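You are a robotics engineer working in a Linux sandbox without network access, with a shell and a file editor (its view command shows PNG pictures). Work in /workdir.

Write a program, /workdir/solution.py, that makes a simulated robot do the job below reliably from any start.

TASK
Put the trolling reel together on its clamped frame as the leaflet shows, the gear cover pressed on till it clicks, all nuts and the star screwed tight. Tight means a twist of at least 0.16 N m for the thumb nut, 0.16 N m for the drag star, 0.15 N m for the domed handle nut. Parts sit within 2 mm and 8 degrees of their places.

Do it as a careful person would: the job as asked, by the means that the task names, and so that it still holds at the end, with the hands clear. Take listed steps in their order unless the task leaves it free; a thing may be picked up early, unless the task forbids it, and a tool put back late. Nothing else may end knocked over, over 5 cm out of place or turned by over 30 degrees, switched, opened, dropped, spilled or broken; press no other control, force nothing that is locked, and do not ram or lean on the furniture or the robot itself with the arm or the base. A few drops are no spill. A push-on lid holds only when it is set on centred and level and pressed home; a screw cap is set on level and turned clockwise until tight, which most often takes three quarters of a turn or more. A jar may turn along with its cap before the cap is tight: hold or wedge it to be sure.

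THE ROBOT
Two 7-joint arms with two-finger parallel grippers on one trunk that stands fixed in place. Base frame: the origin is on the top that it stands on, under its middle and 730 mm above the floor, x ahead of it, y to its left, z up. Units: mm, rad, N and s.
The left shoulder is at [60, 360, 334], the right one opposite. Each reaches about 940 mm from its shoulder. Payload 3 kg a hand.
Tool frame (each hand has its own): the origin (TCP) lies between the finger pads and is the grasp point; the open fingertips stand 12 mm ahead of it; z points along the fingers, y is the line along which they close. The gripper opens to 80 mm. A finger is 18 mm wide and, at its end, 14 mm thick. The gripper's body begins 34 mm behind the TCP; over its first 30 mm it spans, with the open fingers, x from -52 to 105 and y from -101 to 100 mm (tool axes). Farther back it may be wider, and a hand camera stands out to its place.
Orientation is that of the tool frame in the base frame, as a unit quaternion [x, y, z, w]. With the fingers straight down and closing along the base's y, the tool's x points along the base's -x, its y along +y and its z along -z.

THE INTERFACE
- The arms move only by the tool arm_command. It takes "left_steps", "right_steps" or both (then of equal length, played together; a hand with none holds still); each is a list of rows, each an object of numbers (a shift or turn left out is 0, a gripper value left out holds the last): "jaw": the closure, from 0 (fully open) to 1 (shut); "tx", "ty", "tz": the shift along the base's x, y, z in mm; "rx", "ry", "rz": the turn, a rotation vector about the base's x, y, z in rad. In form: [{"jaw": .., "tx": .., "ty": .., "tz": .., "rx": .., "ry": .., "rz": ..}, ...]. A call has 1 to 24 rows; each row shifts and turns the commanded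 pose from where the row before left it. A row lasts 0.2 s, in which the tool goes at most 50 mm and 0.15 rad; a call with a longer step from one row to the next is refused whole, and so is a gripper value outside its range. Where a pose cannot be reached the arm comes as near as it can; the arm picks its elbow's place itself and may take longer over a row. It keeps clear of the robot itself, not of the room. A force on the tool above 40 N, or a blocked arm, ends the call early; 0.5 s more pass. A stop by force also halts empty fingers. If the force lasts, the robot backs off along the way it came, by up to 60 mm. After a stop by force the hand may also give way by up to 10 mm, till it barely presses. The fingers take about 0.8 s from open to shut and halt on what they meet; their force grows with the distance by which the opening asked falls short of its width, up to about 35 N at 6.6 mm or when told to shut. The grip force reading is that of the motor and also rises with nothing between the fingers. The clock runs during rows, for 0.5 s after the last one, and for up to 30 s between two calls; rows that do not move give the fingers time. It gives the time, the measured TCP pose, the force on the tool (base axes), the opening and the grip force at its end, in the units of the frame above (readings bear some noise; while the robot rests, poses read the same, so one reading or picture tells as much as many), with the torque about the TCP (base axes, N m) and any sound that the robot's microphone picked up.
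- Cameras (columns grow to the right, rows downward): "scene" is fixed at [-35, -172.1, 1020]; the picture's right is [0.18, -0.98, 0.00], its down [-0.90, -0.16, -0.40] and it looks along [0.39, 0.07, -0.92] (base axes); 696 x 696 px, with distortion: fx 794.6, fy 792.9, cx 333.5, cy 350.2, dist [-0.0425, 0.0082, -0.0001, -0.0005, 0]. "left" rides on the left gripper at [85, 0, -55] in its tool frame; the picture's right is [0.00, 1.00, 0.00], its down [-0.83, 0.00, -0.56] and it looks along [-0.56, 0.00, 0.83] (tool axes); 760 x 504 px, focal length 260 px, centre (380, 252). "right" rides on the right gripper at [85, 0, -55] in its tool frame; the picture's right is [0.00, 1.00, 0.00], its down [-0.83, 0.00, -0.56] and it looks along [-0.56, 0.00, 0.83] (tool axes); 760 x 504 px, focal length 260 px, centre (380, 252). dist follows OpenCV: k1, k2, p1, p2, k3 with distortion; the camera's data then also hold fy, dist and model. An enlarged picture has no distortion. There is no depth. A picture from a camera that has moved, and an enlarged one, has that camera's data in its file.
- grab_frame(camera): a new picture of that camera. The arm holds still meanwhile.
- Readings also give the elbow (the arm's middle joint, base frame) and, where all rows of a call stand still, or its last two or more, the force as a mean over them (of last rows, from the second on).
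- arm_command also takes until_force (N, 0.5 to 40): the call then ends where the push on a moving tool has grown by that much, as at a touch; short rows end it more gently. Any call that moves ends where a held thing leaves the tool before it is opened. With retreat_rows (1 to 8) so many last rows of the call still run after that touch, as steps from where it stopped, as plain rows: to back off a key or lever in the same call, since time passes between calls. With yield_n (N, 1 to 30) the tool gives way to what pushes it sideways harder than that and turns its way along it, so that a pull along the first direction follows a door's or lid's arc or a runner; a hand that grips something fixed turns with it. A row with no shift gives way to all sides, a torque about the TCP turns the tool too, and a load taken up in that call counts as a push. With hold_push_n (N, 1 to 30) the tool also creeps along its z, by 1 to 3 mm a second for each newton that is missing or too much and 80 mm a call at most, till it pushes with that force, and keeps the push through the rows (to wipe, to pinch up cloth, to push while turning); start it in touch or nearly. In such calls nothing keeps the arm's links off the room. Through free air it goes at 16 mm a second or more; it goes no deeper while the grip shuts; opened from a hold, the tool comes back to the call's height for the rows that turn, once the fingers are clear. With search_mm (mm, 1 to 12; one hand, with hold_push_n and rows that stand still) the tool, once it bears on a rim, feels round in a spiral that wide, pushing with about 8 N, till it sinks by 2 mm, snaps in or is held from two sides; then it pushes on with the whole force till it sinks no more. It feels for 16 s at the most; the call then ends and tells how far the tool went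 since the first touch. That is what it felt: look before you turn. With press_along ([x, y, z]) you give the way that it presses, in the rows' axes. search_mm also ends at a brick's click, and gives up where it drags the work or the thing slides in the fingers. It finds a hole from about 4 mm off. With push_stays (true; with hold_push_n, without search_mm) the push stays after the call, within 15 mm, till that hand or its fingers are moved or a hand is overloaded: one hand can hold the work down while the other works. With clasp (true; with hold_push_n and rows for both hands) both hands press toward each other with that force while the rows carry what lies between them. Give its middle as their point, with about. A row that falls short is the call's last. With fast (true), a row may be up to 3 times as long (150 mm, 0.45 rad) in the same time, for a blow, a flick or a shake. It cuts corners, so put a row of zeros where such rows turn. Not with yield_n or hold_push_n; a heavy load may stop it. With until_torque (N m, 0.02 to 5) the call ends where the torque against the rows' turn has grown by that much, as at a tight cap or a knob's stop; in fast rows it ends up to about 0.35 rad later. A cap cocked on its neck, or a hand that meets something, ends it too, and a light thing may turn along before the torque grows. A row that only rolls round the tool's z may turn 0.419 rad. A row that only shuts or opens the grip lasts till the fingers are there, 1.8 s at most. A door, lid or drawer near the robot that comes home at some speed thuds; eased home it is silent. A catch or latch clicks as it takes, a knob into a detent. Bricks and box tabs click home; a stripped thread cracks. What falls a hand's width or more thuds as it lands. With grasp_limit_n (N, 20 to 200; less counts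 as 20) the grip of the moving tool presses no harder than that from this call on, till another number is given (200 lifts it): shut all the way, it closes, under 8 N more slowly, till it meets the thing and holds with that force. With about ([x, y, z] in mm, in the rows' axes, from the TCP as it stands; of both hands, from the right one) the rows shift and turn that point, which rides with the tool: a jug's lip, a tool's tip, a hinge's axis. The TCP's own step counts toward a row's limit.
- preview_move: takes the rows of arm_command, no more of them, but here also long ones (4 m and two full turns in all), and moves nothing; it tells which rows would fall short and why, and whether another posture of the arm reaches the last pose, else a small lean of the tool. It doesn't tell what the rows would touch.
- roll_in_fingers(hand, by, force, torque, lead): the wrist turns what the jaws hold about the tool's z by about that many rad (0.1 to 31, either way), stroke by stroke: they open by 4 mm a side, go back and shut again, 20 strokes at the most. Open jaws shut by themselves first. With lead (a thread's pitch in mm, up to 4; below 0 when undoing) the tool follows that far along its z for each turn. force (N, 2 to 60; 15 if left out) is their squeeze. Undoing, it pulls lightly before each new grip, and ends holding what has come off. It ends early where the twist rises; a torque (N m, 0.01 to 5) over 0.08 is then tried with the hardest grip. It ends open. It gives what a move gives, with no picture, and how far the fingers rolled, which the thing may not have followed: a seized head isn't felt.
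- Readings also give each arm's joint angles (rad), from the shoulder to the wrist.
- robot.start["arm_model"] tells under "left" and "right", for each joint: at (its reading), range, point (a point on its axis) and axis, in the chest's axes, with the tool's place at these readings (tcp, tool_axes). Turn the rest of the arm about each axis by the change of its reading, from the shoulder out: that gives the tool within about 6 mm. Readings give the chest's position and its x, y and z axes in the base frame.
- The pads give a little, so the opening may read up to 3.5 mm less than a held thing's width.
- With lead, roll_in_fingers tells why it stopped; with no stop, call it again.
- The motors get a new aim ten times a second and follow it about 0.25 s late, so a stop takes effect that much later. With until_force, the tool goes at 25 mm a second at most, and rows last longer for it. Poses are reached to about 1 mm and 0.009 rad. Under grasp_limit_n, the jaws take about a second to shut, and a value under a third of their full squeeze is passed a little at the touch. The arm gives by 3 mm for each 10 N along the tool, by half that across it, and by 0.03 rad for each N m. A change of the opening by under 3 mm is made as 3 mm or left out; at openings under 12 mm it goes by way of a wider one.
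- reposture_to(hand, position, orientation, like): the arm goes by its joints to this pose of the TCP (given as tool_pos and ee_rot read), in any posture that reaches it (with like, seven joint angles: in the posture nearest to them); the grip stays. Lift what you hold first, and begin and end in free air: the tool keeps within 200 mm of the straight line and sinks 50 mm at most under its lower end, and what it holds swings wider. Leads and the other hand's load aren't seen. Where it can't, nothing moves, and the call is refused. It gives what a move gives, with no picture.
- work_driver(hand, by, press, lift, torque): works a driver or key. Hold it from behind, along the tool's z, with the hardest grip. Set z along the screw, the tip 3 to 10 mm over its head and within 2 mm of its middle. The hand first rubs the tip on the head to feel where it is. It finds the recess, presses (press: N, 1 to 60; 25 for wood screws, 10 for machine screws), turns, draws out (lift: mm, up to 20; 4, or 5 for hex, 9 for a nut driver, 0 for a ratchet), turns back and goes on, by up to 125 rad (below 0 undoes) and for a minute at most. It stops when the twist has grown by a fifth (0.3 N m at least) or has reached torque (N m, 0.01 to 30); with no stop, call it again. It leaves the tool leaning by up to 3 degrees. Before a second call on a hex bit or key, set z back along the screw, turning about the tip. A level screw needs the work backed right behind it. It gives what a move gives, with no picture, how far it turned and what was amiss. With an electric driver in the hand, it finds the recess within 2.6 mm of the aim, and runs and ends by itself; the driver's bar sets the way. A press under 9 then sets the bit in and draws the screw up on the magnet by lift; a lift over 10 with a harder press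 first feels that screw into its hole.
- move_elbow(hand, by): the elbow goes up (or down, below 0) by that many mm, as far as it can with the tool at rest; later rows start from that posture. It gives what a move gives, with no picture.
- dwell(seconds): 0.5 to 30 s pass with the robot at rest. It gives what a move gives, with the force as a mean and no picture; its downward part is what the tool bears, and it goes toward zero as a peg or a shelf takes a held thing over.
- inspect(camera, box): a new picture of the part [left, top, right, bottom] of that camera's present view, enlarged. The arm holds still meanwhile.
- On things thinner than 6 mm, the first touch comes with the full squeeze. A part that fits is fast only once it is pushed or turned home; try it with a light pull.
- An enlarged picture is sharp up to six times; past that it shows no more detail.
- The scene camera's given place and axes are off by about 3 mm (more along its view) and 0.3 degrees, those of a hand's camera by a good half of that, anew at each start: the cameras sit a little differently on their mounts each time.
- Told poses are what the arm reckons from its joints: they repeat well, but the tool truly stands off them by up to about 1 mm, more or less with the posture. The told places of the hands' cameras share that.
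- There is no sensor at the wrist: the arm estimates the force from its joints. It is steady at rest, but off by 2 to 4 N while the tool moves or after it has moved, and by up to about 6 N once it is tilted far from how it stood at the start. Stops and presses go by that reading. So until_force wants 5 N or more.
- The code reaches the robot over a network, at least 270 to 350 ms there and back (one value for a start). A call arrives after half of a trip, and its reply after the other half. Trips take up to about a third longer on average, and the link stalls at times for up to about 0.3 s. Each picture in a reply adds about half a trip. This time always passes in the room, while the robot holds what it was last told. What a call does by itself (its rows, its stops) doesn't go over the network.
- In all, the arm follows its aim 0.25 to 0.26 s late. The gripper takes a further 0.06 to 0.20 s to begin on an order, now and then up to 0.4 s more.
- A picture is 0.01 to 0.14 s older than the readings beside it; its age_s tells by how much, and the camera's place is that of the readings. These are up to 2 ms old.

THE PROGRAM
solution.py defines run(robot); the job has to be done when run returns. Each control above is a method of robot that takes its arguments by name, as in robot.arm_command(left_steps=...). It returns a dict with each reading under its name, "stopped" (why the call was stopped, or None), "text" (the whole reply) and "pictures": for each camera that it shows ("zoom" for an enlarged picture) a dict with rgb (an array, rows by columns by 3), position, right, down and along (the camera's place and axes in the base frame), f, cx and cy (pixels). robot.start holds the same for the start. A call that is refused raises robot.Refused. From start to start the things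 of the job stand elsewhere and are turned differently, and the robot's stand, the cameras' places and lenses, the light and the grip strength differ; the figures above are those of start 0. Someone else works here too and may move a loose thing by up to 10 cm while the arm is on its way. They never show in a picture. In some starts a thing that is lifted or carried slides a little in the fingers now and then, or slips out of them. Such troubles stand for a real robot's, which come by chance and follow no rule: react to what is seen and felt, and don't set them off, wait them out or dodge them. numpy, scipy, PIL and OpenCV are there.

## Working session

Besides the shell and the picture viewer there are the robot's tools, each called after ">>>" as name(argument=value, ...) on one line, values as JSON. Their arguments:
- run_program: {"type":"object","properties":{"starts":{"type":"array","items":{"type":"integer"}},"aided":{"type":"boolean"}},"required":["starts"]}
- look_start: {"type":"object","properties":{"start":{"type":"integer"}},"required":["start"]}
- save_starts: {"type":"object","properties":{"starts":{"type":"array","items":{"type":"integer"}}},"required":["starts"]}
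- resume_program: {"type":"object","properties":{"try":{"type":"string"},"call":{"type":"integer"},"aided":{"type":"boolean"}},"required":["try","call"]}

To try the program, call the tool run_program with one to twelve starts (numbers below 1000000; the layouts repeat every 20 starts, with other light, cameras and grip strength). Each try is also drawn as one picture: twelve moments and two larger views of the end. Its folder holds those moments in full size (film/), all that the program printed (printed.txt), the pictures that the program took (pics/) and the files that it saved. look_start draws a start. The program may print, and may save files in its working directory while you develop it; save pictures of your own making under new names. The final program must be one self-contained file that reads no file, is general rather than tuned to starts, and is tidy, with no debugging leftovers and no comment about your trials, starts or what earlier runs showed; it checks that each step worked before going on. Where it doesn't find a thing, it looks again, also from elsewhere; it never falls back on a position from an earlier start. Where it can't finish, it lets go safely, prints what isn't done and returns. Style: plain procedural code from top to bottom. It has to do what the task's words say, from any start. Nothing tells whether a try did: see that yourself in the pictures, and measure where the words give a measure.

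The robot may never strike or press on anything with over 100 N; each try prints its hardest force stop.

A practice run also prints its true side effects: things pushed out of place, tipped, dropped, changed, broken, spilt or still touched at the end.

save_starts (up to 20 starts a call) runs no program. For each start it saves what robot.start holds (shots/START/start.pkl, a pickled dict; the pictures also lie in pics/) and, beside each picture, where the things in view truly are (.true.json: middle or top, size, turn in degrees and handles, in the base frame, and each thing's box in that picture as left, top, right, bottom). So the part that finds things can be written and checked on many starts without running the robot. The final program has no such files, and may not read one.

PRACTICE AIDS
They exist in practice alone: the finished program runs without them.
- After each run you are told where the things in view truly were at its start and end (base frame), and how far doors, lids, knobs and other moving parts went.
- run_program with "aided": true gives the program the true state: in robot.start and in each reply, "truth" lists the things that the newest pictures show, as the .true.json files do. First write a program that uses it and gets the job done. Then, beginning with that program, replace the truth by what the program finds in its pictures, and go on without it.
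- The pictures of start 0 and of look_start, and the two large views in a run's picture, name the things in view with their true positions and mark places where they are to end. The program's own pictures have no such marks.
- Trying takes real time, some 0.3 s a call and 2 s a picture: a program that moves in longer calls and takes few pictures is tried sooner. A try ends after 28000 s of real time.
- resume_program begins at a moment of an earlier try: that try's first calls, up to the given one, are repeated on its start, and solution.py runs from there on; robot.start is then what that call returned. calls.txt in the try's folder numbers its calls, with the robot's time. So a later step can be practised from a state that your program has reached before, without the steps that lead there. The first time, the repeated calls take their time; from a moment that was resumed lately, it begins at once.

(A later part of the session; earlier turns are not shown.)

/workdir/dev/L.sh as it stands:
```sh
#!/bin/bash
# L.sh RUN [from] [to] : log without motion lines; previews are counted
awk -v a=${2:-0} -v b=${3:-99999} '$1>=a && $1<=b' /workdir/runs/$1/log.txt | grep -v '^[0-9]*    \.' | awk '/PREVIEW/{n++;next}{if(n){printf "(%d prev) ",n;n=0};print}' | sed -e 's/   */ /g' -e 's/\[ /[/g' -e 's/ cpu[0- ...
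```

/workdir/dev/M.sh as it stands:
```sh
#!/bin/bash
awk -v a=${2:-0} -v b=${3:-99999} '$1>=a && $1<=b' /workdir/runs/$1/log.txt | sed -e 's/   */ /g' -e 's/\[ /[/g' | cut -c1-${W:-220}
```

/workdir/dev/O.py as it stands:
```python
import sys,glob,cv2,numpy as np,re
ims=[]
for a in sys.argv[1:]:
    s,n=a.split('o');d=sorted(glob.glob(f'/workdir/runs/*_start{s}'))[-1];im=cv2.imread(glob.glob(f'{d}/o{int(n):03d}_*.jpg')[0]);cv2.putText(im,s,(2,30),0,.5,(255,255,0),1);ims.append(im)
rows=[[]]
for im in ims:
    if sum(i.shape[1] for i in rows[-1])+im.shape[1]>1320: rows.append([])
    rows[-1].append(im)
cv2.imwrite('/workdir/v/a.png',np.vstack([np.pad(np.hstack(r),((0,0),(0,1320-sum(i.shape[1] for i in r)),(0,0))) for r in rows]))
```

```bash
cd /workdir; cat dev/src/b_smap.py; sed -n 88,129p dev/src/b_shapes.py
```

```text
# ---------------------------------------------------------------------------------------------------- the workplace

MAP_CORNER, MAP_CELL, MAP_SHAPE = np.array([-300, -1200]), 2.0, (650, 1200)
# The furniture round the frame, in the frame's axes: left, right, front, back and height of each block.
FURNITURE = [(-140, 172, 102, 225, 8), (-140, 170, -353, -91, 8), (-140, 172, 302, 900, 8),  # boards
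             (-130, 150, 318, 900, 40), (-10, 900, -900, -405, 180),  # the neighbour's things and the bench
             (-80, 80, -80, 80, 22), (-122, -92, -131, -123, 16), (-122, -92, -207, -199, 16)]  # frame's base, ribs
# Round fixtures: place, radius and height of the pegs, the spool's stand and the frame's clamps.
PEGS = [(-10, -235, 4, 26), (-10, -322, 4, 26), (10, 125, 4, 28), (10, 190, 4, 28), (145, 165, 3, 20), (75, 125, 3, 20),
        (75, 190, 3, 20), (110, -305, 20, 20), *[(x, y, 16, 42) for x in (-49, 49) for y in (-49, 49)]]
LEAFLETS = [(-276, 150), (440, 900)]  # each leans away from its foot, between two sides
LEAFLET_FOOT, LEAFLET_SLOPE, LEAFLET_TOP = 184, 1.73, 275


def cells(points):
    index = np.rint((points[..., :2] - MAP_CORNER) / MAP_CELL).astype(int)
    return index[..., 0].clip(0, MAP_SHAPE[0] - 1), index[..., 1].clip(0, MAP_SHAPE[1] - 1)


def widened(heights, margin):
    size = 2 * round(margin / MAP_CELL) + 1
    return cv2.dilate(heights, cv2.getStructuringElement(cv2.MORPH_ELLIPSE, (size, size)))


def map_spots():
    return (MAP_CORNER + MAP_CELL * grid(*map(np.arange, MAP_SHAPE))).reshape(*MAP_SHAPE, 2)


def robot_map():
    """The height of the robot's own post, mast and feet, and of the scene camera where that stands low."""
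    spots, camera = map_spots(), job.robot.start["pictures"]["scene"]["position"]
    x, y = spots[..., 0], np.abs(spots[..., 1])
    return np.select([(x < -10) & (y < 30), (norm(spots - camera[:2]) < 100) & (camera[2] < 750),
                      (np.hypot(x - 60, y - 360) < 88) | ((x < 50) & (np.abs(y - 360) < 98)),
                      (norm(spots) < 35) | ((np.abs(x) < 72) & (y < 27)), norm(spots) < 52], [900, 900, 420, 108, 52]).astype(np.float32)


def fixture_map(pegs):
    """The height of all that stands fixed: the robot and the furniture round the frame."""
    x, y = np.moveaxis((map_spots() - job.frame[:2, 3]) @ job.frame[:2, :2], 2, 0)
    blocks = [(height, (x > left) & (x < right) & (y > front) & (y < back)) for left, right, front, back, height in FURNITURE]
    blocks += [(height, np.hypot(x - peg_x, y - peg_y) < radius) for peg_x, peg_y, radius, height in pegs]
    blocks += [(np.minimum((x - LEAFLET_FOOT) * LEAFLET_SLOPE, LEAFLET_TOP), (y > front) & (y < back)) for front, back in LEAFLETS]
    heights = robot_map()
    for height, where in blocks:
        np.maximum(heights, height * where, out=heights, casting="unsafe")
    return heights
    "stand": solid(prism(0, 22, oblong(-80, 80, -80, 80)), prism(22, 30, circle(57), circle(5.3))),
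    "frame": solid(prism(29.9, 30, circle(55.8), circle(5.3)),
                   *[prism(30, 104.6, circle(2.5, *rod)) for rod in RODS],
                   *[prism(30, 37, circle(2, -51, y)) for y in (-11, 11)]),
    "foot": solid(prism(0, 56, oblong(-5.8, 5.8, -17, 17), circle(2.9), circle(2.4, 0, 11), circle(2.4, 0, -11)),
                  prism(20, 36, oblong(-13.3, -5.8, -12, 12)), prism(-16.3, -13.3, BLADE, pose=SIDEWAYS)),
    "pillar": solid(prism(0, 56, circle(6), circle(2.9))),
    "spool": solid(prism(0, 10, circle(5)), prism(10.5, 12, circle(43)), prism(12, 59, circle(38.5)),
                   prism(59, 61, circle(43)), prism(61, 63, circle(9)), prism(63, 91, circle(5))),
    "head plate": solid(prism(3, 5, circle(60)), prism(0, 8, circle(55.8), circle(5.3), *[circle(2.9, *rod) for rod in RODS]),
                        prism(8, 9.5, circle(9, *SHAFT)),
                        prism(9.5, 54, circle(5, *SHAFT)), prism(54, 70, circle(3.1, *SHAFT))),
    "thumb nut": solid(prism(0, 4.2, circle(7)), prism(4.2, 14, circle(10.7), circle(2.9))),
    "main gear": solid(prism(0, 10, circle(22), circle(5.3))),
    "pinion": solid(prism(0, 14, circle(8.2), circle(5.3))),
    "black washer": solid(prism(0.4, 2.2, circle(18), circle(5.5))),
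    "steel washer": solid(prism(0, 2.5, circle(16), circle(5.5))),
    "sleeve": solid(prism(0, 16, circle(8), circle(5.3))),
    "cover": solid(prism(0, 24, hull(circle(27.3), circle(14, -30)), circle(8.5))),
    "star": solid(prism(0, 10, repeated([(10.8, -6), (25.5, -3), (28, 0), (25.5, 3)], 6), circle(5.3))),
    "handle": solid(prism(0, 5, hull(circle(8, 0, 48), circle(8, 0, -48)), oblong(-3.4, 3.4, -3.4, 3.4)),
                    *[prism(9, 26.5, circle(8.7, 0, y)) for y in (-48, 48)]),
    "domed nut": solid(prism(-0.1, 0, circle(3.1)), prism(0, 13.5, circle(10.7)), prism(13.5, 17.5, circle(0.2))),
}
COUNTS = {"pillar": 2, "thumb nut": 3}
TEETH = {  # the number of teeth and the toothed face
    "main gear": (42, solid(prism(9.9, 10, repeated([(21, -0.9), (22.7, -0.45), (22.7, 0.45), (21, 0.9)], 42), circle(5.3)))),
    "pinion": (14, solid(prism(13.9, 14, repeated([(7.2, -0.95), (9, -0.5), (9, 0.5), (7.2, 0.95)], 14), circle(5.3)))),
}
# The turn about its own axis after which a part looks the same again, and the turns that lay it on its side.
PERIODS = {"stand": 90, "foot": 360, "head plate": 360, "cover": 360, "star": 60, "handle": 180}
LYING = {"foot": (90, -90), "handle": (90,), "pillar": (90,), "thumb nut": (90,), "pinion": (90,), "sleeve": (90,),
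         "domed nut": (90,)}
TALL = ("foot", "pillar")
REVERSIBLE = ("foot", "pillar", "pinion", "sleeve", "main gear", "black washer", "steel washer", "star")  # alike at both ends
# How each part looks: from and to which warmth (red against blue), and from and to which brightness.
BRASS, BLACK, PALE = (0.5, 1, 0, 256), (-1, 0.35, 0, 70), (-1, 0.35, 75, 256)
TINTS = {"stand": (0.15, 1, 0, 256), "thumb nut": BRASS, "main gear": BRASS, "star": BRASS, "head plate": BRASS, "cover": BLACK, "black washer": BLACK,
         "steel washer": PALE, "sleeve": PALE, "domed nut": (-1, 0.4, 0, 256), "pinion": (-1, 0.35, 0, 256),
         "handle": (-1, 0.45, 0, 110), "foot": (-1, 0.5, 0, 190), "pillar": (-1, 0.6, 0, 256), "spool": (-1, 1, 0, 256)}
DARK_SPOTS = {"foot": [(0, y, 55) for y in (-11, 0, 11)], "pillar": [(0, 0, 55)], "thumb nut": [(0, 0, 13)],
              "pinion": [(0, 0, 12)], "handle": [(0, -48, 18), (0, 48, 18)]}
```

```bash
cd /workdir; W=200 dev/L.sh 031_start84 100 420; grep -E "cover" runs/031_start84/log.txt | grep -v -E "survey|TRUTH" | sed -e 's/   */ /g' -e 's/\[ /[/g' | cut -c1-220;  grep -E "seen_on_reel (star|handle|domed)" runs/031_start84/log.txt | sed -e 's/   */ /g' -e 's/\[ /[/g' | cut -c1-220
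```

```text
134 survey handle(231,3)0.69 spool(451,-332)0.64 cover(325,-143)0.64 head(450,-189)0.53 thumb(241,-108)0.65 star(331,-262)0.53 black(352,99)0.55 domed(134,-220)0.57 steel(245,102)0.54 sleeve(503,234)0
134 TRUTH
134 == STEP 0 foot call 81
134 plan_for foot NONE
166 examine foot [230. 5.3 0.3] y175.6 t10.1 up1.0  o1
166 plan_for foot right yaw0 pitch10 open48 cost6.1 spotNone
192 best foot [229.9 5.2 0.6] y175.8 t10.2 0.31 o2
192 SETBACK do_step do_step/bring/<genexpr>/fetch/take/take : the foot did not come with the hand
194 recover lost[]
194 plan_for foot right yaw180 pitch-10 open48 cost7.3 spotNone
208 examine foot [245.5 17.6 7.6] y175.5 t16.9 up1.0  o3
208 plan_for foot left yaw90 pitch20 open26 cost9.8 spotNone
243 best foot [246.6 57.7 31.3] y85.9 t90.0 0.32 o4
243 SETBACK do_step do_step/bring/<genexpr>/fetch/examine : the foot is not where it was seen
249 recover lost[]
294 survey spool(451,-332)0.68 head(449,-189)0.54 handle(231,3)0.49 pillar(415,163)0.57 thumb(110,-38)0.64 steel(245,102)0.57 black(350,99)0.55 star(331,-261)0.50 foot(496,222)0.47 cover(325,-143)0.45
294 TRUTH
294 plan_for foot right yaw0 pitch0 open48 cost3.8 spotNone
320 examine foot [495.2 227.9 1.5] y108.9 t0.4 up1.0  o5
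320 plan_for foot right yaw0 pitch0 open48 cost3.6 spotNone
344 take foot hover0.88 all0.82 d[0.2 0.1 -0.5] w33.8/34.0
350 has_slid foot False d[-1.6 -1.4 0.3] r[0.1 1.2 -0. ] tight0.83 loose0.84 d[-2. -1.5 0.8] r[0.3 1.5 0.1] o6
375 seen_on_reel foot off[0.7 -0.1 0.5] [290.6 -25.9 30.5] y-0.4 t0.4 s0.85 next0.48 o7 reel foot[284.0, -25.0, 58.0]y-90.0t0;
375 do_step DONE foot real700
375 == STEP 1 pillar call 189
375 plan_for pillar right yaw345 pitch0 open26 cost3.1 spotNone
393 examine pillar [416.2 164.5 8. ] y-4.7 t0.0 up1.0  o8
393 plan_for pillar right yaw15 pitch0 open26 cost2.7 spotNone
414 take pillar hover0.93 all0.84 d[-0.2 -0.4 0.2] w11.9/12.0
418 has_slid pillar False d[-0.8 -0.4 -0.4] r[-0.5 -1. 0. ] tight0.93 loose0.93 d[-0.9 -0.4 -0.4] r[-0.5 -1. 1.3] o9
194 recover lost[] cpu0.1
249 recover lost[] cpu0.1
958 recover lost[('thumb nut', array([240.4, -108.7, 29.2]))] cpu0.1
1718 recover lost[('steel washer', array([371.3, -26.4, 168.6]))] cpu0.2
1888 == STEP 13 cover call 878
1888 plan_for cover left yaw285 pitch-10 open80 cost10.7 spot[438. -198.8 8. ] cpu5.0
1901 examine cover [317.8 -140.8 8.1] y165.1 t0.1 up1.0 {'cover': 0.78} o53 cpu2.4
1901 plan_for cover left yaw285 pitch-10 open80 cost10.3 spot[437.2 -192.5 8. ] cpu7.1
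1930 take cover hover0.94 all0.82 d[-0.1 -0.1 -0.3] w68.6/70.3 cpu1.5
1942 has_slid cover False d[-1.4 -0.1 1.9] r[-0.4 0.6 0.4] tight0.94 loose0.95 d[-1.6 -0.1 2. ] r[-0.4 0.5 0.5] o54 cpu0.9
1952 set_aside cover [437.2 -193.1 7.4] y30.1 t0.0 cpu2.5
1952 plan_for cover left yaw-12 pitch0 open68 cost5.1 spotNone cpu1.9
1961 examine cover [437.1 -192.7 8.1] y29.6 t0.2 up1.0 {'cover': 0.88} o55 cpu1.6
1961 plan_for cover left yaw192 pitch0 open68 cost4.9 spotNone cpu1.4
1975 take cover hover0.94 all0.89 d[0. -0. -0.1] w53.1/54.6 cpu0.3
1980 has_slid cover False d[1.2 0.3 0.3] r[0.1 2.4 0.2] tight0.88 loose0.94 d[1.3 0.3 0.6] r[-0.1 3. 2.4] o56 cpu1.3
2006 seen_on_reel cover off[1.1 -0.4 -0.5] [372. -26.7 95. ] y-5.3 t0.2 s0.88 next0.40 o57 gear cover[363.0, -25.0, 107.0]y-95.0t0; cpu0.6
2037 do_step DONE cover real3650 cpu28.3
2085 recover lost[('star', array([362. , -172.1, 155.1]))] cpu0.1
2505 recover lost[] cpu0.1
2537 recover lost[] cpu0.0
2574 recover lost[] cpu0.0
2153 seen_on_reel star off[0.5 0.1 0.1] [371.4 -26.2 134.1] y59.6 t0.5 s0.86 next0.36 o61 drag star[371.0, -25.0, 139.0]y-60.0t0; cpu2.8
2310 seen_on_reel star off[0.5 0.1 -6.2] [371.4 -26.2 127.8] y72.4 t0.6 s0.83 next0.43 o62 drag star[371.0, -25.0, 133.0]y-47.0t0; cpu2.9
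2460 seen_on_reel handle off[-0.1 0.4 -0.5] [370.8 -25.9 142. ] y-0.5 t0.4 s0.75 next0.46 o67 reel handle[370.0, -25.0, 156.0]y-90.0t0; cpu0.4
2702 seen_on_reel domed nut off[0.5 0.1 -0.3] [371.4 -26.2 151.7] y32.3 t1.1 s0.79 next0.53 o74 reel handle[370.0, -25.0, 156.0]y-90.0t0; cpu0.5
2811 seen_on_reel domed nut off[0.6 0.2 -5.9] [371.5 -26.1 146.1] y32.1 t1.8 s0.81 next0.49 o75 reel handle[370.0, -25.0, 156.0]y-91.0t0; cpu0.4
```

```bash
cd /workdir; cat dev/src/c_find.py
```

```text
# ---------------------------------------------------------------------------------------------------- finding parts

CELL, LEVEL, WAYS = 2.0, 4.0, 6  # the edge volume's cell, the step between its levels and its number of directions
FLOORS = np.array([0, 8, 16, 24])  # heights over the base of a search that a part may rest at


def flattened(view, corner, size, cell, height):
    """The view as it would lie on a level plane, with x down the rows, and where it covers that plane."""
    into = inverse(eye_of(view)) @ shift(*corner, height)
    lens = np.array([[view.f, 0, view.centre[0]], [0, view.f, view.centre[1]], [0, 0, 1]])
    warp = lens @ np.c_[cell * into[:3, 1], cell * into[:3, 0], into[:3, 3]]
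    level = int(np.clip(np.log2(cell * view.f / (eye_of(view)[2, 3] - height)), 0, 3))
    warp[:2] /= 2 ** level
    source, how = view.levels[level], cv2.INTER_LINEAR | cv2.WARP_INVERSE_MAP
    covered = cv2.warpPerspective(np.ones(source.shape[:2], np.uint8), warp, tuple(size[::-1]), flags=how)
    return cv2.warpPerspective(source, warp, tuple(size[::-1]), flags=how, borderMode=cv2.BORDER_REPLICATE), covered


def edge_volume(views, corner, size, base, levels):
    """For each level from the base up, direction and cell: how well the views agree that an edge runs there."""
    layers, border = [], 90
    for view in [view for view in views if eye_of(view)[2, 3] > base + 20]:
        eye, start = eye_of(view)[:3, 3] - [0, 0, base], corner - border
        flat, covered = flattened(view, start, 2 * size + 2 * border, CELL / 2, base)
        flat = cv2.GaussianBlur(BRIGHTNESS[flat], (0, 0), 0.6)
        slopes = [cv2.Sobel(flat, -1, *order) / 4 for order in ((0, 1), (1, 0))]
        xx, xy, yy = [np.einsum("ijk,ijk->ij", slopes[a], slopes[b]) for a, b in ((0, 0), (0, 1), (1, 1))]
        strengths = [np.sqrt(np.abs(xx * np.sin(way) ** 2 - xy * np.sin(2 * way) + yy * np.cos(way) ** 2))
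                     for way in np.linspace(0, np.pi, WAYS, endpoint=False, dtype=np.float32)]
        away = norm(start + CELL * grid(*map(np.arange, size + border)) - eye[:2]).reshape(size + border) / eye[2]
        weight = 255 * cv2.erode(covered, np.ones((5, 5)))[::2, ::2] / (1 + away ** 2) ** 3
        maps = [(strength - strengths[way - WAYS // 2] - cv2.GaussianBlur(strength, (0, 0), 2.5) / 2).clip(0) ** 2
                for way, strength in enumerate(strengths)]
        maps = [cv2.dilate(square / (square + 0.12 ** 2), np.ones((3, 3)))[::2, ::2] * weight for square in maps]
        layers.append((eye, np.array([*maps, weight]).astype(np.uint8)))
    volume = np.zeros((levels, WAYS, *size), np.uint8)
    for level in range(levels):
        total = np.zeros((WAYS + 1, *size), np.float32)
        for eye, maps in layers:
            scale = eye[2] / max(eye[2] - level * LEVEL, 1)
            offset = ((scale - 1) * (corner - eye[:2]) + border) / CELL
            warp = np.array([[scale, 0, offset[1]], [0, scale, offset[0]]])
            for summed, source in zip(total, maps):
                summed += cv2.warpAffine(source, warp, tuple(size[::-1]), flags=cv2.INTER_LINEAR | cv2.WARP_INVERSE_MAP)
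        volume[level] = 255 * total[:-1] / (total[-1] + 5)
    return volume


def rests(kind, dropped):
    """The ways a part may rest on the plane z = 0 with its middle over the origin, in groups of all its turns."""
    shape, leans = SHAPES[kind], [(lean, 0) for lean in LYING.get(kind, ())]
    step = min(20 * DEG, 4 / shape.radius)
    if dropped:
        leans = list(product((25, 55, 90), range(0, PERIODS.get(kind, 1), 90)))
        leans += [] if kind in REVERSIBLE else [(180 - lean, side) for lean, side in [(0, 0), *leans] if lean < 90]
    for lean, side in [(0, 0), *leans]:
        period = (360 if lean % 180 else PERIODS.get(kind, 1)) * DEG
        pose = turn(y=lean * DEG) @ turn(z=side * DEG) @ shift(*-shape.middle)
        pose[2, 3] -= placed(pose, shape.skin)[:, 2].min()
        yield [turn(z=yaw) @ pose for yaw in np.linspace(0, period, int(np.ceil(period / step)), endpoint=False)]


def hunches(kind, dropped, volume, corner, base, floors, count):
    """The poses in which the part's edges, as seen from above, find most support in the volume."""
    shape, size = SHAPES[kind], np.array(volume.shape[2:])
    pad = int(shape.radius / CELL) + 2
    under = cells(corner + CELL * grid(*map(np.arange, size)).reshape(*size, 2))
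    supports = np.where(job.ground > 45, 0, job.heights if dropped else job.fixed.clip(0, 19))
    lowest, highest = -widened(-job.ground, 4)[under] - base, widened(supports, 0.7 * shape.radius)[under] - base
    floors = {floor: fits for floor in floors if (fits := (lowest < floor + 4) & (highest > floor - 4)).any()}
    for poses in rests(kind, dropped):
        edges = seen_edges(shape, placed(inverse(poses[0]), [1, 1, 300]))
        edges = edges[np.abs(unit(edges[:, 1]) @ poses[0][2, :3]) < 0.5]
        edges = edges[np.linspace(0, len(edges) - 1, min(len(edges), 64)).astype(int)]
        poses = [(shift(z=floor) @ pose, fits) for pose in poses for floor, fits in floors.items()]
        best, which = np.zeros(size, np.uint16), np.zeros(size, np.uint16)
        for number, (pose, fits) in enumerate(poses):
            along = edges[:, 1] @ pose[:3, :3].T
            ways = np.rint(np.arctan2(along[:, 1], along[:, 0]) / np.pi * WAYS).astype(int) % WAYS
            total = np.zeros(size + 2 * pad, np.uint16)
            for (x, y, level), way in zip(np.rint(placed(pose, edges[:, 0]) / [CELL, CELL, LEVEL]).astype(int), ways):
                total[pad - x:pad - x + size[0], pad - y:pad - y + size[1]] += volume[min(level, len(volume) - 1), way]
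            total = total[pad:-pad, pad:-pad] * fits
            which[total > best] = number
            best = np.maximum(best, total)
        for _ in range(count):
            spot = np.unravel_index(best.argmax(), best.shape)
            if best[spot]:
                yield shift(*(corner + CELL * np.array(spot)), base) @ poses[which[spot]][0]
            cv2.circle(best, (int(spot[1]), int(spot[0])), 5, 0, -1)


def in_sight(point, eyes, heights):
    """From which of the eyes nothing on the height map hides the point."""
    rays = point + np.linspace(0.2, 1, 40)[:, None, None] * (eyes - point)
    return (rays[..., 2] > heights[cells(rays)] - 6).all(0)


def best_views(views, point, count):
    """The views that show the point largest and most nearly from above."""
    def merit(view):
        local = placed(inverse(eye_of(view)), point)
        upward = unit(eye_of(view)[:3, 3] - point)[2]
        shown = local[2] > 0 and in_picture(view, pixels(view, local), 8) and in_sight(point, eye_of(view)[None, :3, 3], job.heights)[0]
        return shown * upward * view.f / norm(local)

    return [view for view in sorted(views, key=merit)[:-count - 1:-1] if merit(view) > 0]


def agreement(shape, pose, views, slack, others=()):
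    """From 0 to 1: how well the shape's edges lie on those of the views, in every direction alike."""
    matched, total = np.zeros(4), np.full(4, 1e-6)
    for view in views:
        edges = edges_in(view, shape, pose, others)
        if len(edges) > 5:
            found = probe(view, pose, edges, 2 * slack)
            worth = (found.worth * np.exp(-0.5 * (found.misses / slack) ** 2)).max(1)
            runs = edges[:, 1] @ pose[:3, :3].T @ eye_of(view)[:3, :3]
            lengthwise = (pose[:3, 1] @ eye_of(view)[:3, :3])[:2] @ [1, 1j]
            ways = np.rint(np.angle(runs[:, :2] @ [1, 1j] * np.conj(lengthwise)) * 4 / np.pi).astype(int) % 4
            matched += np.bincount(ways, found.lengths * worth, 4)
            total += np.bincount(ways, found.lengths, 4)
    return np.exp(np.average(np.log(matched / total + 0.02), weights=np.sqrt(total)))


def refined(kind, pose, views, spread, reaches, others=(), axes=np.eye(3)):
    """Fits a part, first coarsely and then with its teeth. Gives its pose and how well that matches."""
    shape = SHAPES[kind]
    if kind in TEETH and pose[2, 2] > 0.8:
        count, shape = TEETH[kind]
        pose, reaches = fit(shape, pose, views, spread, reaches[:-1], others, axes), (1.0, 0.7)
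        pose = max((pose @ turn(z=step * np.pi / 2 / count) for step in range(4)),
                   key=lambda tried: agreement(shape, tried, views, 0.4, others))
    pose = fit(shape, pose, views, spread, reaches, others, axes)
    return pose, agreement(shape, pose, views, 0.5, others)


def likeness(kind, pose, views):
    """From 0 to 1: how far the part has its colour, for which glare may stand, and its dark spots."""
    upright, spots, alike = pose[2, 2] > 0.8, DARK_SPOTS.get(kind, []), []
    for view in views:
        points = placed(inverse(eye_of(view)) @ pose, [*spots, *SHAPES[kind].skin[::3]])
        seen = colours(view, pixels(view, points)[None])[0].astype(float)
        red, green, blue = np.median(seen, axis=0)
        coldest, warmest, darkest, brightest = TINTS[kind]
        warmth, brightness = (red - blue) / (red + blue + 10), max(red, green, blue)
        tinted = (coldest < warmth < warmest or brightness > 235) and darkest <= brightness < brightest
        spotted = not spots or seen[:len(spots)].max() < 90
        alike.append((0.5 + 0.5 * tinted) * (0.6 + 0.4 * spotted if upright or kind == "handle" else 0.85))
    return np.mean(alike)


def sunk(points):
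    """How deep the lowest of the points lie in the table or the furniture."""
    return np.percentile((job.ground[cells(points)] - points[:, 2]).clip(0), 95)


def footing(kind, pose):
    """From 0 to 1: how well the part in this pose rests on something without reaching into it."""
    points = placed(pose, SHAPES[kind].skin)
    gaps = points[:, 2] - job.heights[cells(points)]
    return (0.7 + 0.3 / (1 + (max(gaps.min(), 0) / 4) ** 4)) / (1 + (sunk(points) / 4) ** 2) * (1 if np.median(gaps) > -1.5 else 0.3)


def candidates(kinds, views, low, high, base=0, count=0, dropped=()):
    """Poses that parts of these kinds may have between two corners of the table, each with its score, the best first.

    With a count, that many are tried for each rest; without, two for each rest and floor. Dropped kinds may lie any way.
    """
    size, found = np.ceil((high - low) / CELL).astype(int), []
    tallest = max(2 * SHAPES[kind].radius for kind in kinds)
    volume = edge_volume(views, low, size, base, int(min(tallest + max(FLOORS), 104) / LEVEL) + 1)
    for kind in kinds:
        searches = [(FLOORS, COUNTS.get(kind, 1) - 1 + count)] if count else [([floor], 2) for floor in FLOORS]
        lean = 0.15 if kind in dropped else 0.07
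        for pose in [pose for search in searches for pose in hunches(kind, kind in dropped, volume, low, base, *search)]:
            near = best_views(views, placed(pose, SHAPES[kind].middle), 4)
            if near:
                pose, score = refined(kind, pose, near, [3, 3, 1.5, lean, lean, 0.1], (4, 2, 1.2))
                score *= likeness(kind, pose, near) * footing(kind, pose)
                found.append(SimpleNamespace(kind=kind, pose=pose, score=score, dropped=kind in dropped))
    return sorted(found, key=lambda part: -part.score)


def body(part):
    return placed(part.pose, SHAPES[part.kind].skin)


def middle_of(part):
    return placed(part.pose, SHAPES[part.kind].middle)


def overlap(first, second):
    """Whether two parts would take up the same room."""
    ground = [{tuple(cell) for cell in np.rint(body(part)[:, :2] / 3)} for part in (first, second)]
    return len(ground[0] & ground[1]) > 0.25 * min(map(len, ground))


def chosen(found, known=()):
    """The best candidates that fit together with the known parts, no more of a kind than there are."""
    parts = list(known)
    for part in sorted(found, key=lambda part: -part.score * SHAPES[part.kind].radius ** 0.2):
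        if sum(other.kind == part.kind for other in parts) < COUNTS.get(part.kind, 1) and not any(overlap(part, other) for other in parts):
            parts.append(part)
    return parts


def pinned_down(kind, views, part, reach):
    """The part of this kind that fits close views best near where a part was seen, or None."""
    shape, point, fits = SHAPES[kind], middle_of(part), []
    base = max(8 * round(body(part)[:, 2].min() / 8) - 16, 0)
    found = candidates([kind], views, point[:2] - reach - shape.radius, point[:2] + reach + shape.radius, base, 0, [kind] * part.dropped)
    poses = [other.pose for other in found if norm(middle_of(other) - point) < reach + 10]
    for end in (1, 0, -1):  # upright, lying and upside down
        for pose in [pose for pose in poses if int(pose[2, 2] / 0.8) == end][:2]:
            middle = placed(pose, shape.middle)
            if end:
                level = turned_about(middle, np.cross(pose[:3, 2], [0, 0, end])) @ pose
                level = turned_about(middle, np.cross(level[:3, 2], [0, 0, end])) @ level
                seeds = [(level, 0.003)] + [(turned_about(middle, (0.25 * np.cos(way), 0.25 * np.sin(way), 0)) @ level, 0.15)
                                            for way in np.arange(6) * 60 * DEG] + [(pose, 0.15)]
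            else:
                seeds = [(turned_about(middle, (0, 0, way)) @ pose, 0.1) for way in np.arange(8) * 45 * DEG]
            for seed, lean in seeds:
                fitted, score = refined(kind, seed, views, [3, 3, 3, lean, lean, 0.2], (np.clip(shape.radius / 6, 3, 8), 3, 1.5, 0.6))
                score *= likeness(kind, fitted, views) * footing(kind, fitted) * (1 if lean < 0.01 else 0.97 if shape.radius > 30 else 0.88)
                fits.append(SimpleNamespace(kind=kind, pose=fitted, score=score))
    return max(fits, key=lambda part: part.score, default=None)
```

```bash
cd /workdir; grep -h "seen_on_reel cover" runs/028_*/log.txt runs/031_*/log.txt | sed -e 's/   */ /g' -e 's/\[ /[/g' | cut -c1-150; grep -h "has_slid cover" runs/028_*/log.txt runs/031_*/log.txt | sed -e 's/   */ /g' -e 's/\[ /[/g' | cut -c1-150; W=170 dev/M.sh 031_start84 1975 2000 | grep -v PREV; grep -m1 " survey" runs/031_start84/log.txt; grep "examine foot" runs/031_start84/log.txt | cut -c1-150;  python3 dev/O.py 84o56 84o57 84o1 84o3
```

```text
2430 seen_on_reel cover off[0.2 0.3 -0.6] [368.2 -25.9 94.9] y1.7 t0.3 s0.80 next0.38 o65 gear cover[362.0, -25.0, 107.0]y-88.0t0; cpu1.2
1766 seen_on_reel cover off[0.4 -0.1 -0.6] [370.6 -27. 94.9] y-0.1 t0.1 s0.86 next0.40 o50 gear cover[362.0, -25.0, 107.0]y-89.0t0; cpu1.3
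1820 seen_on_reel cover off[1.1 0.1 -0.2] [371.2 -226.1 95.3] y-1.0 t0.4 s0.88 next0.40 o50 gear cover[363.0, -225.0, 107.0]y-92.0t0; cpu1.2
2232 seen_on_reel cover off[0.5 -0.4 -0. ] [370.2 -24. 95.5] y-0.5 t0.4 s0.76 next0.44 o68 gear cover[362.0, -25.0, 107.0]y-89.0t0; cpu1.4
2208 seen_on_reel cover off[0.1 0.4 -0.1] [371.1 -24.5 95.4] y-0.7 t0.4 s0.86 next0.37 o59 gear cover[362.0, -25.0, 107.0]y-90.0t0; cpu0.9
1780 seen_on_reel cover off[0.2 0.7 -0.1] [370.1 -22.8 95.4] y-0.4 t0.6 s0.79 next0.47 o54 gear cover[362.0, -24.0, 107.0]y-90.0t0; cpu1.2
1839 seen_on_reel cover off[0.3 0.2 -0.3] [371.1 -26.3 95.2] y0.5 t0.4 s0.85 next0.42 o52 gear cover[362.0, -25.0, 107.0]y-90.0t0; cpu1.0
1794 seen_on_reel cover off[0.6 0. -0.5] [370.7 -24.7 95. ] y0.2 t0.6 s0.85 next0.39 o51 gear cover[362.0, -25.0, 107.0]y-90.0t0; cpu1.1
1600 seen_on_reel cover off[-0. 0.4 -0.3] [371. -26. 95.2] y0.5 t0.2 s0.76 next0.40 o46 gear cover[362.0, -25.0, 107.0]y-90.0t0; cpu1.1
2006 seen_on_reel cover off[1.1 -0.4 -0.5] [372. -26.7 95. ] y-5.3 t0.2 s0.88 next0.40 o57 gear cover[363.0, -25.0, 107.0]y-95.0t0; cpu0.6
1839 seen_on_reel cover off[0.1 0.3 -0.5] [369.1 -24. 95. ] y0.7 t0.4 s0.85 next0.44 o51 gear cover[362.0, -25.0, 107.0]y-90.0t0; cpu1.3
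1864 seen_on_reel cover off[-0.1 0.3 -1.3] [369.2 -23.6 94.2] y1.0 t0.3 s0.74 next0.39 o50 gear cover[362.0, -25.0, 107.0]y-89.0t0; cpu1.1
1652 seen_on_reel cover off[0.9 0.1 -0.2] [371.7 -24.4 95.3] y1.8 t0.2 s0.73 next0.48 o45 gear cover[362.0, -25.0, 107.0]y-89.0t0; cpu1.3
1685 seen_on_reel cover off[-0.1 -0.2 -0.2] [370.5 -26.5 95.3] y0.3 t0.1 s0.78 next0.40 o47 gear cover[362.0, -25.0, 107.0]y-90.0t0; cpu1.1
2334 seen_on_reel cover off[0.8 -0. -0.1] [372.2 -24.9 95.4] y1.2 t0.4 s0.88 next0.41 o60 gear cover[362.0, -25.0, 107.0]y-89.0t0; cpu0.6
1683 seen_on_reel cover off[0.9 -0.4 -0.1] [370. -25.8 95.4] y-0.5 t0.4 s0.81 next0.50 o45 gear cover[363.0, -25.0, 107.0]y-90.0t0; cpu1.1
2367 has_slid cover False d[-0.8 -0.5 0.2] r[-0.2 -0.3 1.1] tight0.88 loose0.89 d[-0.9 -0.6 0.3] r[-0.2 -0.3 1.1] o61 cpu0.5
2408 has_slid cover True d[3.3 -0.2 -0.9] r[-0. 0.5 -0.4] tight0.59 loose0.88 d[3.3 -0.2 -0.9] r[-0. 0.5 -0.4] o63 cpu0.4
2410 has_slid cover False d[-0.1 -0.4 0.5] r[-0. 0.2 0.2] tight0.85 loose0.85 d[-0. -0.4 0.5] r[-0.1 0.2 0.4] o64 cpu0.6
1744 has_slid cover False d[-1. -0.8 -0.4] r[0. 0. -0.6] tight0.90 loose0.91 d[-1.6 -0.6 0.1] r[-0.2 -0.2 -1.5] o49 cpu0.5
1799 has_slid cover False d[0.2 0.1 -1. ] r[-0.3 -0.2 0.1] tight0.89 loose0.90 d[0.3 0.1 -1.2] r[-0.2 -0.3 1.4] o49 cpu0.4
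2210 has_slid cover False d[-0.1 0.4 0.6] r[-0. -0. 0.2] tight0.87 loose0.88 d[-0.4 0.3 0.8] r[-0. -0.2 -0.1] o67 cpu0.5
2138 has_slid cover False d[0.1 0.4 0.4] r[0.2 -0.7 0.7] tight0.80 loose0.80 d[0.3 0.6 0.3] r[0.5 -0.6 1.4] o56 cpu0.4
2186 has_slid cover False d[0.6 0.2 -0.6] r[-0.1 0.2 0.1] tight0.89 loose0.89 d[0.7 0.2 -0.6] r[-0. 0.2 0.1] o58 cpu0.5
1759 has_slid cover False d[0.3 0.6 0. ] r[0. 0.8 0.1] tight0.88 loose0.89 d[0.4 0.7 -0. ] r[0.1 0.9 0.1] o53 cpu0.5
1817 has_slid cover False d[-1. 0.7 0.2] r[0.2 0.2 0.7] tight0.96 loose0.96 d[-1.1 0.7 0.2] r[0.2 0.1 0.7] o51 cpu0.5
1078 has_slid cover False d[0. -0.6 0.1] r[-0. -0.2 -0.1] tight0.91 loose0.91 d[0.1 -0.6 0.1] r[0. -0.2 -0.2] o27 cpu0.5
1770 has_slid cover False d[-0.3 0.5 0.4] r[-0.1 0.4 0.3] tight0.92 loose0.92 d[-0.4 0.5 0.4] r[-0.1 0.3 0.4] o50 cpu0.5
1567 has_slid cover True d[3. 0.9 1.5] r[-4.5 0.3 0.9] tight0.51 loose0.88 d[3. 0.9 1.5] r[-4.5 0.3 0.9] o44 cpu1.5
1570 has_slid cover False d[-0.2 0.6 -0.1] r[-0.5 -0.1 -0.2] tight0.89 loose0.89 d[1.3 -0.2 -0.2] r[1.3 3.6 0.8] o45 cpu1.4
1942 has_slid cover False d[-1.4 -0.1 1.9] r[-0.4 0.6 0.4] tight0.94 loose0.95 d[-1.6 -0.1 2. ] r[-0.4 0.5 0.5] o54 cpu0.9
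1980 has_slid cover False d[1.2 0.3 0.3] r[0.1 2.4 0.2] tight0.88 loose0.94 d[1.3 0.3 0.6] r[-0.1 3. 2.4] o56 cpu1.3
1816 has_slid cover False d[-0. -0.1 0.5] r[0.6 0. -0.7] tight0.87 loose0.87 d[-0. -0. 0.5] r[0.6 0.1 -0.8] o50 cpu1.1
1839 has_slid cover False d[-0.1 0.2 -0.2] r[-0. 0.4 0. ] tight0.88 loose0.88 d[-0.1 0.2 -0.2] r[0. 0.4 -0. ] o49 cpu1.5
1611 has_slid cover False d[-0.1 0.5 -0.3] r[-1.7 0. 0.2] tight0.84 loose0.84 d[0.3 0.6 -0.4] r[-1.8 1. -0.3] o44 cpu1.3
1663 has_slid cover False d[-0.2 -0.3 -0.3] r[0.6 0.3 -0.5] tight0.87 loose0.87 d[-0.3 -0.3 -0.3] r[0.6 0.3 -0.5] o46 cpu1.6
2261 has_slid cover False d[-2.1 -0.4 0.1] r[-0.9 -0.5 0.3] tight0.78 loose0.81 d[-3.5 0.8 -0.4] r[-2. -5. -3.7] o57 cpu0.8
2306 has_slid cover False d[-1.3 0.2 0.1] r[0.2 1.1 1.3] tight0.86 loose0.90 d[-2.3 0.4 0.7] r[0.4 0.6 -0.2] o59 cpu1.1
1648 has_slid cover False d[0.1 -0.5 -0. ] r[0. 0.4 -1. ] tight0.90 loose0.90 d[0. -0.5 0. ] r[0. 0.4 -1.1] o44 cpu1.7
1975 . l arm until_for=20 [437. -193.2 58.7] y-138.4 t0.3 F [-0.2 1.7 0.1] Tz-0.11 w 53.1 q3 -0.17 q7 -1.55 
1975 take cover hover0.94 all0.89 d[0. -0. -0.1] w53.1/54.6 cpu0.3
1978 . l arm [437. -192.8 193.3] y-138.4 t0.3 F [-1.2 1.2 0.2] Tz0.03 w 53.1 q3 -0.21 q7 -1.52 
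1980 . l arm [370.5 -26. 192.6] y-168.4 t0.2 F [0.3 -0.5 0.7] Tz0.03 w 52.9 q3 -0.16 q7 -2.05 
1980 . l arm [370.8 -26.9 192.7] y-168.3 t0.5 F [0.6 0.7 0.6] Tz-0.02 w 52.9 q3 -0.16 q7 -2.05 
1980 has_slid cover False d[1.2 0.3 0.3] r[0.1 2.4 0.2] tight0.88 loose0.94 d[1.3 0.3 0.6] r[-0.1 3. 2.4] o56 cpu1.3
1983 . l arm [370.3 -25.9 187. ] y-167.8 t2.6 F [0.4 0.6 1.5] Tz0.04 w 52.9 q3 -0.16 q7 -2.11 
1989 . l arm until_for=7 [369.6 -25.6 137.9] y-167.8 t2.6 F [2.1 1.9 1.2] Tz0.13 w 52.9 q3 -0.22 q7 -2.15 
1991 . l arm until_for=7 [370.4 -26.4 133.1] y-167.8 t2.6 F [0.5 1.8 2.4] Tz0.02 w 52.9 q3 -0.21 q7 -2.16 stopped in row 5 (left hand): UF; ~ now lies on the row's line, 
1996 . l arm hold_push=10 search_mm=3 [372. -26.4 122. ] y-167.8 t2.9 F [-1. 1.4 2.2] Tz-0.10 w 52.9 q3 -0.20 q7 -2.18 the left tool went since the first touch: [1.2, 0.1
1997 . l arm [372. -26.3 121.9] y-167.8 t2.9 F [-0.5 1. 0.5] Tz-0.10 w 61.9 q3 -0.20 q7 -2.18 
1998 . l arm [371.9 -25.8 144.2] y-167.8 t2.9 F [0.4 1.8 0.8] Tz0.08 w 61.9 q3 -0.20 q7 -2.15 
134 survey handle(231,3)0.69 spool(451,-332)0.64 cover(325,-143)0.64 head(450,-189)0.53 thumb(241,-108)0.65 star(331,-262)0.53 black(352,99)0.55 domed(134,-220)0.57 steel(245,102)0.54 sleeve(503,234)0.55 pillar(417,100)0.44 pinion(473,72)0.47 main(330,-348)0.40 thumb(111,-39)0.43 pillar(416,163)0.35 thumb(289,160)0.42 foot(257,-18)0.17
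166 examine foot [230.    5.3   0.3] y175.6 t10.1 up1.0 {'foot': 0.38} o1  cpu5.5
208 examine foot [245.5  17.6   7.6] y175.5 t16.9 up1.0 {'foot': 0.41} o3  cpu4.6
320 examine foot [495.2 227.9   1.5] y108.9 t0.4 up1.0 {'foot': 0.82} o5  cpu4.9
```

View /workdir/v/a.png

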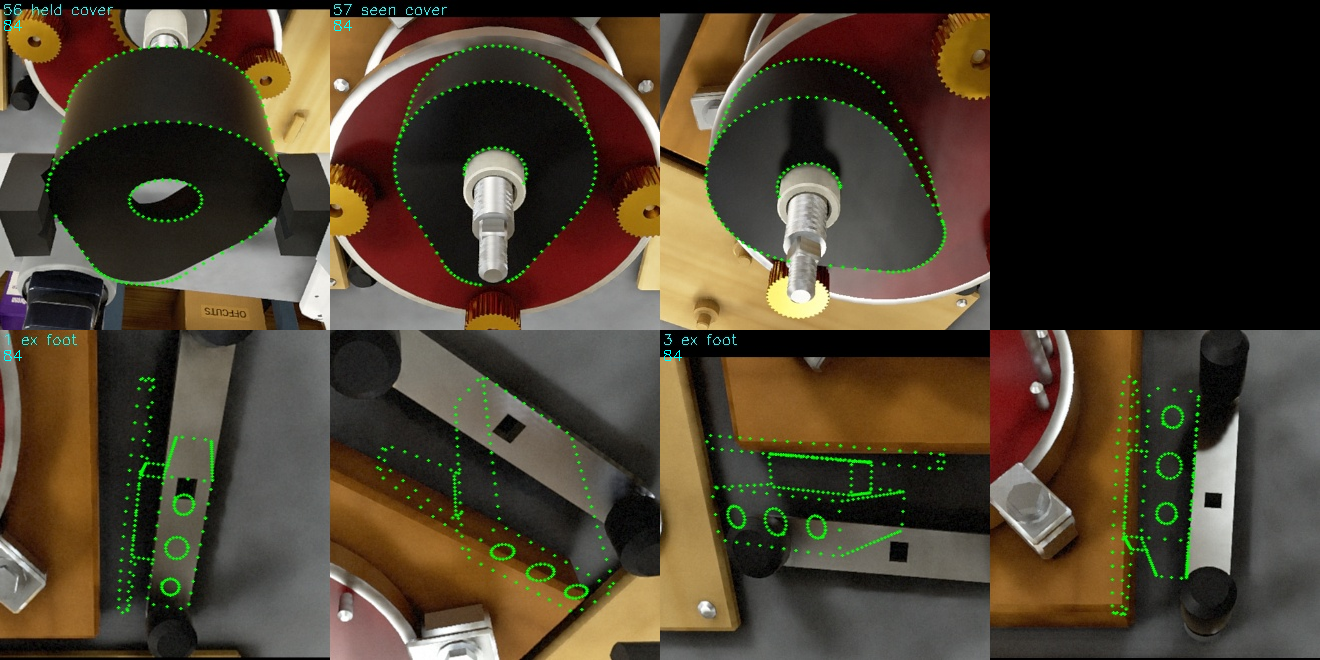

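```bash
cd /workdir; cat > dev/t38.py <<'E'
import glob,re,collections
S=collections.defaultdict(list);F=[]
for d in sorted(glob.glob('runs/028_*')+glob.glob('runs/031_*')):
    L=open(d+'/log.txt').read().split('\n');last=None
    for l in L:
        m=re.match(r"(\d+) examine ([a-z ]+?)\*? \[.*\{(.*?)\}",l)
        if m: sc=eval('{'+m[3]+'}');last=(m[2],sc[m[2]],d[-2:],m[1])
        m=re.match(r"(\d+) take ([a-z ]+) hover([\d.]+) all([\d.]+)",l)
        if m and last: S[m[2]].append((last[1],float(m[3]),float(m[4])));last=None
        m=re.match(r"(\d+)\s+best ([a-z ]+?) \[.* ([\d.]+) o\d+",l)
        if m: b=m[3]
        if 'SETBACK' in l and ('take' in l or 'examine' in l) and 'reach' not in l: F.append((d[-2:],l.split()[0],last and last[:2],b,l.split(' : ')[1][:50]))
for k,v in S.items(): print(k,len(v),'ex',sorted(x[0] for x in v)[:4],'hover',sorted(x[1] for x in v)[:3],'all',sorted(x[2] for x in v)[:3])
for f in F: print(*f)
E
python3 dev/t38.py
```

```text
Traceback (most recent call last):
  File "/workdir/dev/t38.py", line 12, in <module>
    if 'SETBACK' in l and ('take' in l or 'examine' in l) and 'reach' not in l: F.append((d[-2:],l.split()[0],last and last[:2],b,l.split(' : ')[1][:50]))
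                                                                                                                                ^
NameError: name 'b' is not defined
```

```bash
cd /workdir; sed -i 's/^S=/b=None;S=/' dev/t38.py; python3 dev/t38.py
```

```text
foot 23 ex [0.72, 0.76, 0.78, 0.79] hover [0.78, 0.8, 0.8] all [0.73, 0.76, 0.76]
pillar 39 ex [0.8, 0.8, 0.82, 0.84] hover [0.82, 0.83, 0.86] all [0.81, 0.82, 0.83]
spool 20 ex [0.76, 0.76, 0.79, 0.79] hover [0.82, 0.82, 0.83] all [0.74, 0.76, 0.78]
head plate 20 ex [0.66, 0.71, 0.71, 0.72] hover [0.7, 0.73, 0.74] all [0.65, 0.71, 0.71]
thumb nut 61 ex [0.74, 0.74, 0.75, 0.75] hover [0.67, 0.72, 0.72] all [0.62, 0.71, 0.71]
handle 25 ex [0.58, 0.58, 0.59, 0.68] hover [0.57, 0.58, 0.59] all [0.55, 0.57, 0.57]
domed nut 18 ex [0.72, 0.74, 0.74, 0.75] hover [0.67, 0.69, 0.69] all [0.67, 0.69, 0.7]
main gear 21 ex [0.56, 0.61, 0.62, 0.62] hover [0.61, 0.63, 0.67] all [0.53, 0.6, 0.62]
pinion 19 ex [0.89, 0.89, 0.93, 0.96] hover [0.87, 0.87, 0.94] all [0.78, 0.87, 0.89]
black washer 16 ex [0.8, 0.82, 0.83, 0.84] hover [0.77, 0.82, 0.85] all [0.8, 0.81, 0.82]
steel washer 18 ex [0.85, 0.85, 0.86, 0.87] hover [0.79, 0.8, 0.8] all [0.82, 0.82, 0.83]
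sleeve 17 ex [0.89, 0.9, 0.91, 0.92] hover [0.88, 0.89, 0.9] all [0.79, 0.87, 0.88]
cover 21 ex [0.75, 0.76, 0.78, 0.79] hover [0.74, 0.78, 0.8] all [0.69, 0.74, 0.79]
star 18 ex [0.76, 0.81, 0.81, 0.81] hover [0.81, 0.83, 0.84] all [0.76, 0.79, 0.8]
60 2760 ('domed nut', 0.81) None there is no clear way for the hand
61 1634 ('cover', 0.83) 0.08 the cover has moved
61 1650 ('cover', 0.83) 0.89 the cover is not where it was seen
63 1248 ('main gear', 0.68) 0.65 the fingers met something on their way down to the
65 553 ('spool', 0.42) 0.39 the spool did not come with the hand
65 598 ('spool', 0.43) 0.31 the spool did not come with the hand
65 646 ('spool', 0.43) 0.34 the spool did not come with the hand
65 704 ('spool', 0.42) 0.34 the spool did not come with the hand
65 737 ('spool', 0.38) 0.14 the spool has moved
65 779 ('spool', 0.39) 0.35 the spool did not come with the hand
65 797 ('spool', 0.39) 0.39 the spool is not where it was seen
65 1091 None 0.41 the thumb nut is not where it was seen
66 1677 ('black washer', 0.86) 0.51 the foot is not where it was seen
68 552 ('thumb nut', 0.76) 0.51 there is no clear way for the hand
68 583 ('thumb nut', 0.76) 0.51 there is no clear way for the hand
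68 614 ('thumb nut', 0.76) 0.51 there is no clear way for the hand
68 644 ('thumb nut', 0.76) 0.51 there is no clear way for the hand
68 674 ('thumb nut', 0.75) 0.51 there is no clear way for the hand
68 706 ('thumb nut', 0.76) 0.51 there is no clear way for the hand
68 735 ('thumb nut', 0.76) 0.51 there is no clear way for the hand
68 767 ('thumb nut', 0.76) 0.51 there is no clear way for the hand
68 798 ('thumb nut', 0.77) 0.51 there is no clear way for the hand
68 842 ('thumb nut', 0.77) 0.06 the thumb nut is not where it was seen
69 1648 ('steel washer', 0.8) 0.84 the steel washer did not come with the hand
71 343 ('foot', 0.89) 0.84 the hand was stopped: stopped in row 3 (left hand)
84 192 ('foot', 0.38) 0.31 the foot did not come with the hand
84 243 ('foot', 0.41) 0.32 the foot is not where it was seen
84 956 ('thumb nut', 0.78) 0.79 the thumb nut is not in the hand as it should be
84 2535 ('domed nut', 0.75) 0.04 the domed nut has moved
84 2568 ('domed nut', 0.75) 0.10 the domed nut is not where it was seen
87 264 None 0.43 the pillar is not where it was seen
87 1581 ('steel washer', 0.9) 0.04 the steel washer has moved
87 1595 ('steel washer', 0.9) 0.12 the steel washer is not where it was seen
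92 1090 None 0.39 the thumb nut is not where it was seen
93 1183 ('thumb nut', 0.78) 0.82 the fingers met something on their way down to the
94 2061 ('domed nut', 0.68) 0.09 the domed nut is not where it was seen
97 524 None 0.36 the thumb nut is not where it was seen
97 1303 ('main gear', 0.73) 0.72 the main gear is not in the hand as it should be
97 1413 ('main gear', 0.43) 0.44 the main gear did not come with the hand
97 1450 ('main gear', 0.43) 0.34 the main gear is not where it was seen
97 1652 None 0.11 the main gear is not where it was seen
98 1662 ('main gear', 0.7) 0.59 the main gear is not where it was seen
98 1773 ('main gear', 0.7) 0.38 the main gear is not where it was seen
98 1880 ('main gear', 0.69) 0.73 the main gear did not come with the hand
98 1920 ('main gear', 0.6) 0.61 the fingers met something on their way down to the
98 1952 ('main gear', 0.6) 0.55 the main gear is not where it was seen
98 2083 ('main gear', 0.52) 0.48 the main gear did not come with the hand
98 2143 ('main gear', 0.54) 0.46 the main gear did not come with the hand
98 2164 ('main gear', 0.54) 0.45 the main gear is not where it was seen
98 2260 ('main gear', 0.54) 0.50 the main gear is not where it was seen
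98 2367 ('main gear', 0.52) 0.48 the main gear did not come with the hand
98 2413 ('main gear', 0.53) 0.42 the main gear did not come with the hand
98 2498 ('main gear', 0.43) 0.38 the main gear did not come with the hand
98 2594 ('main gear', 0.43) 0.37 the main gear did not come with the hand
98 2634 ('main gear', 0.53) 0.37 the main gear did not come with the hand
```

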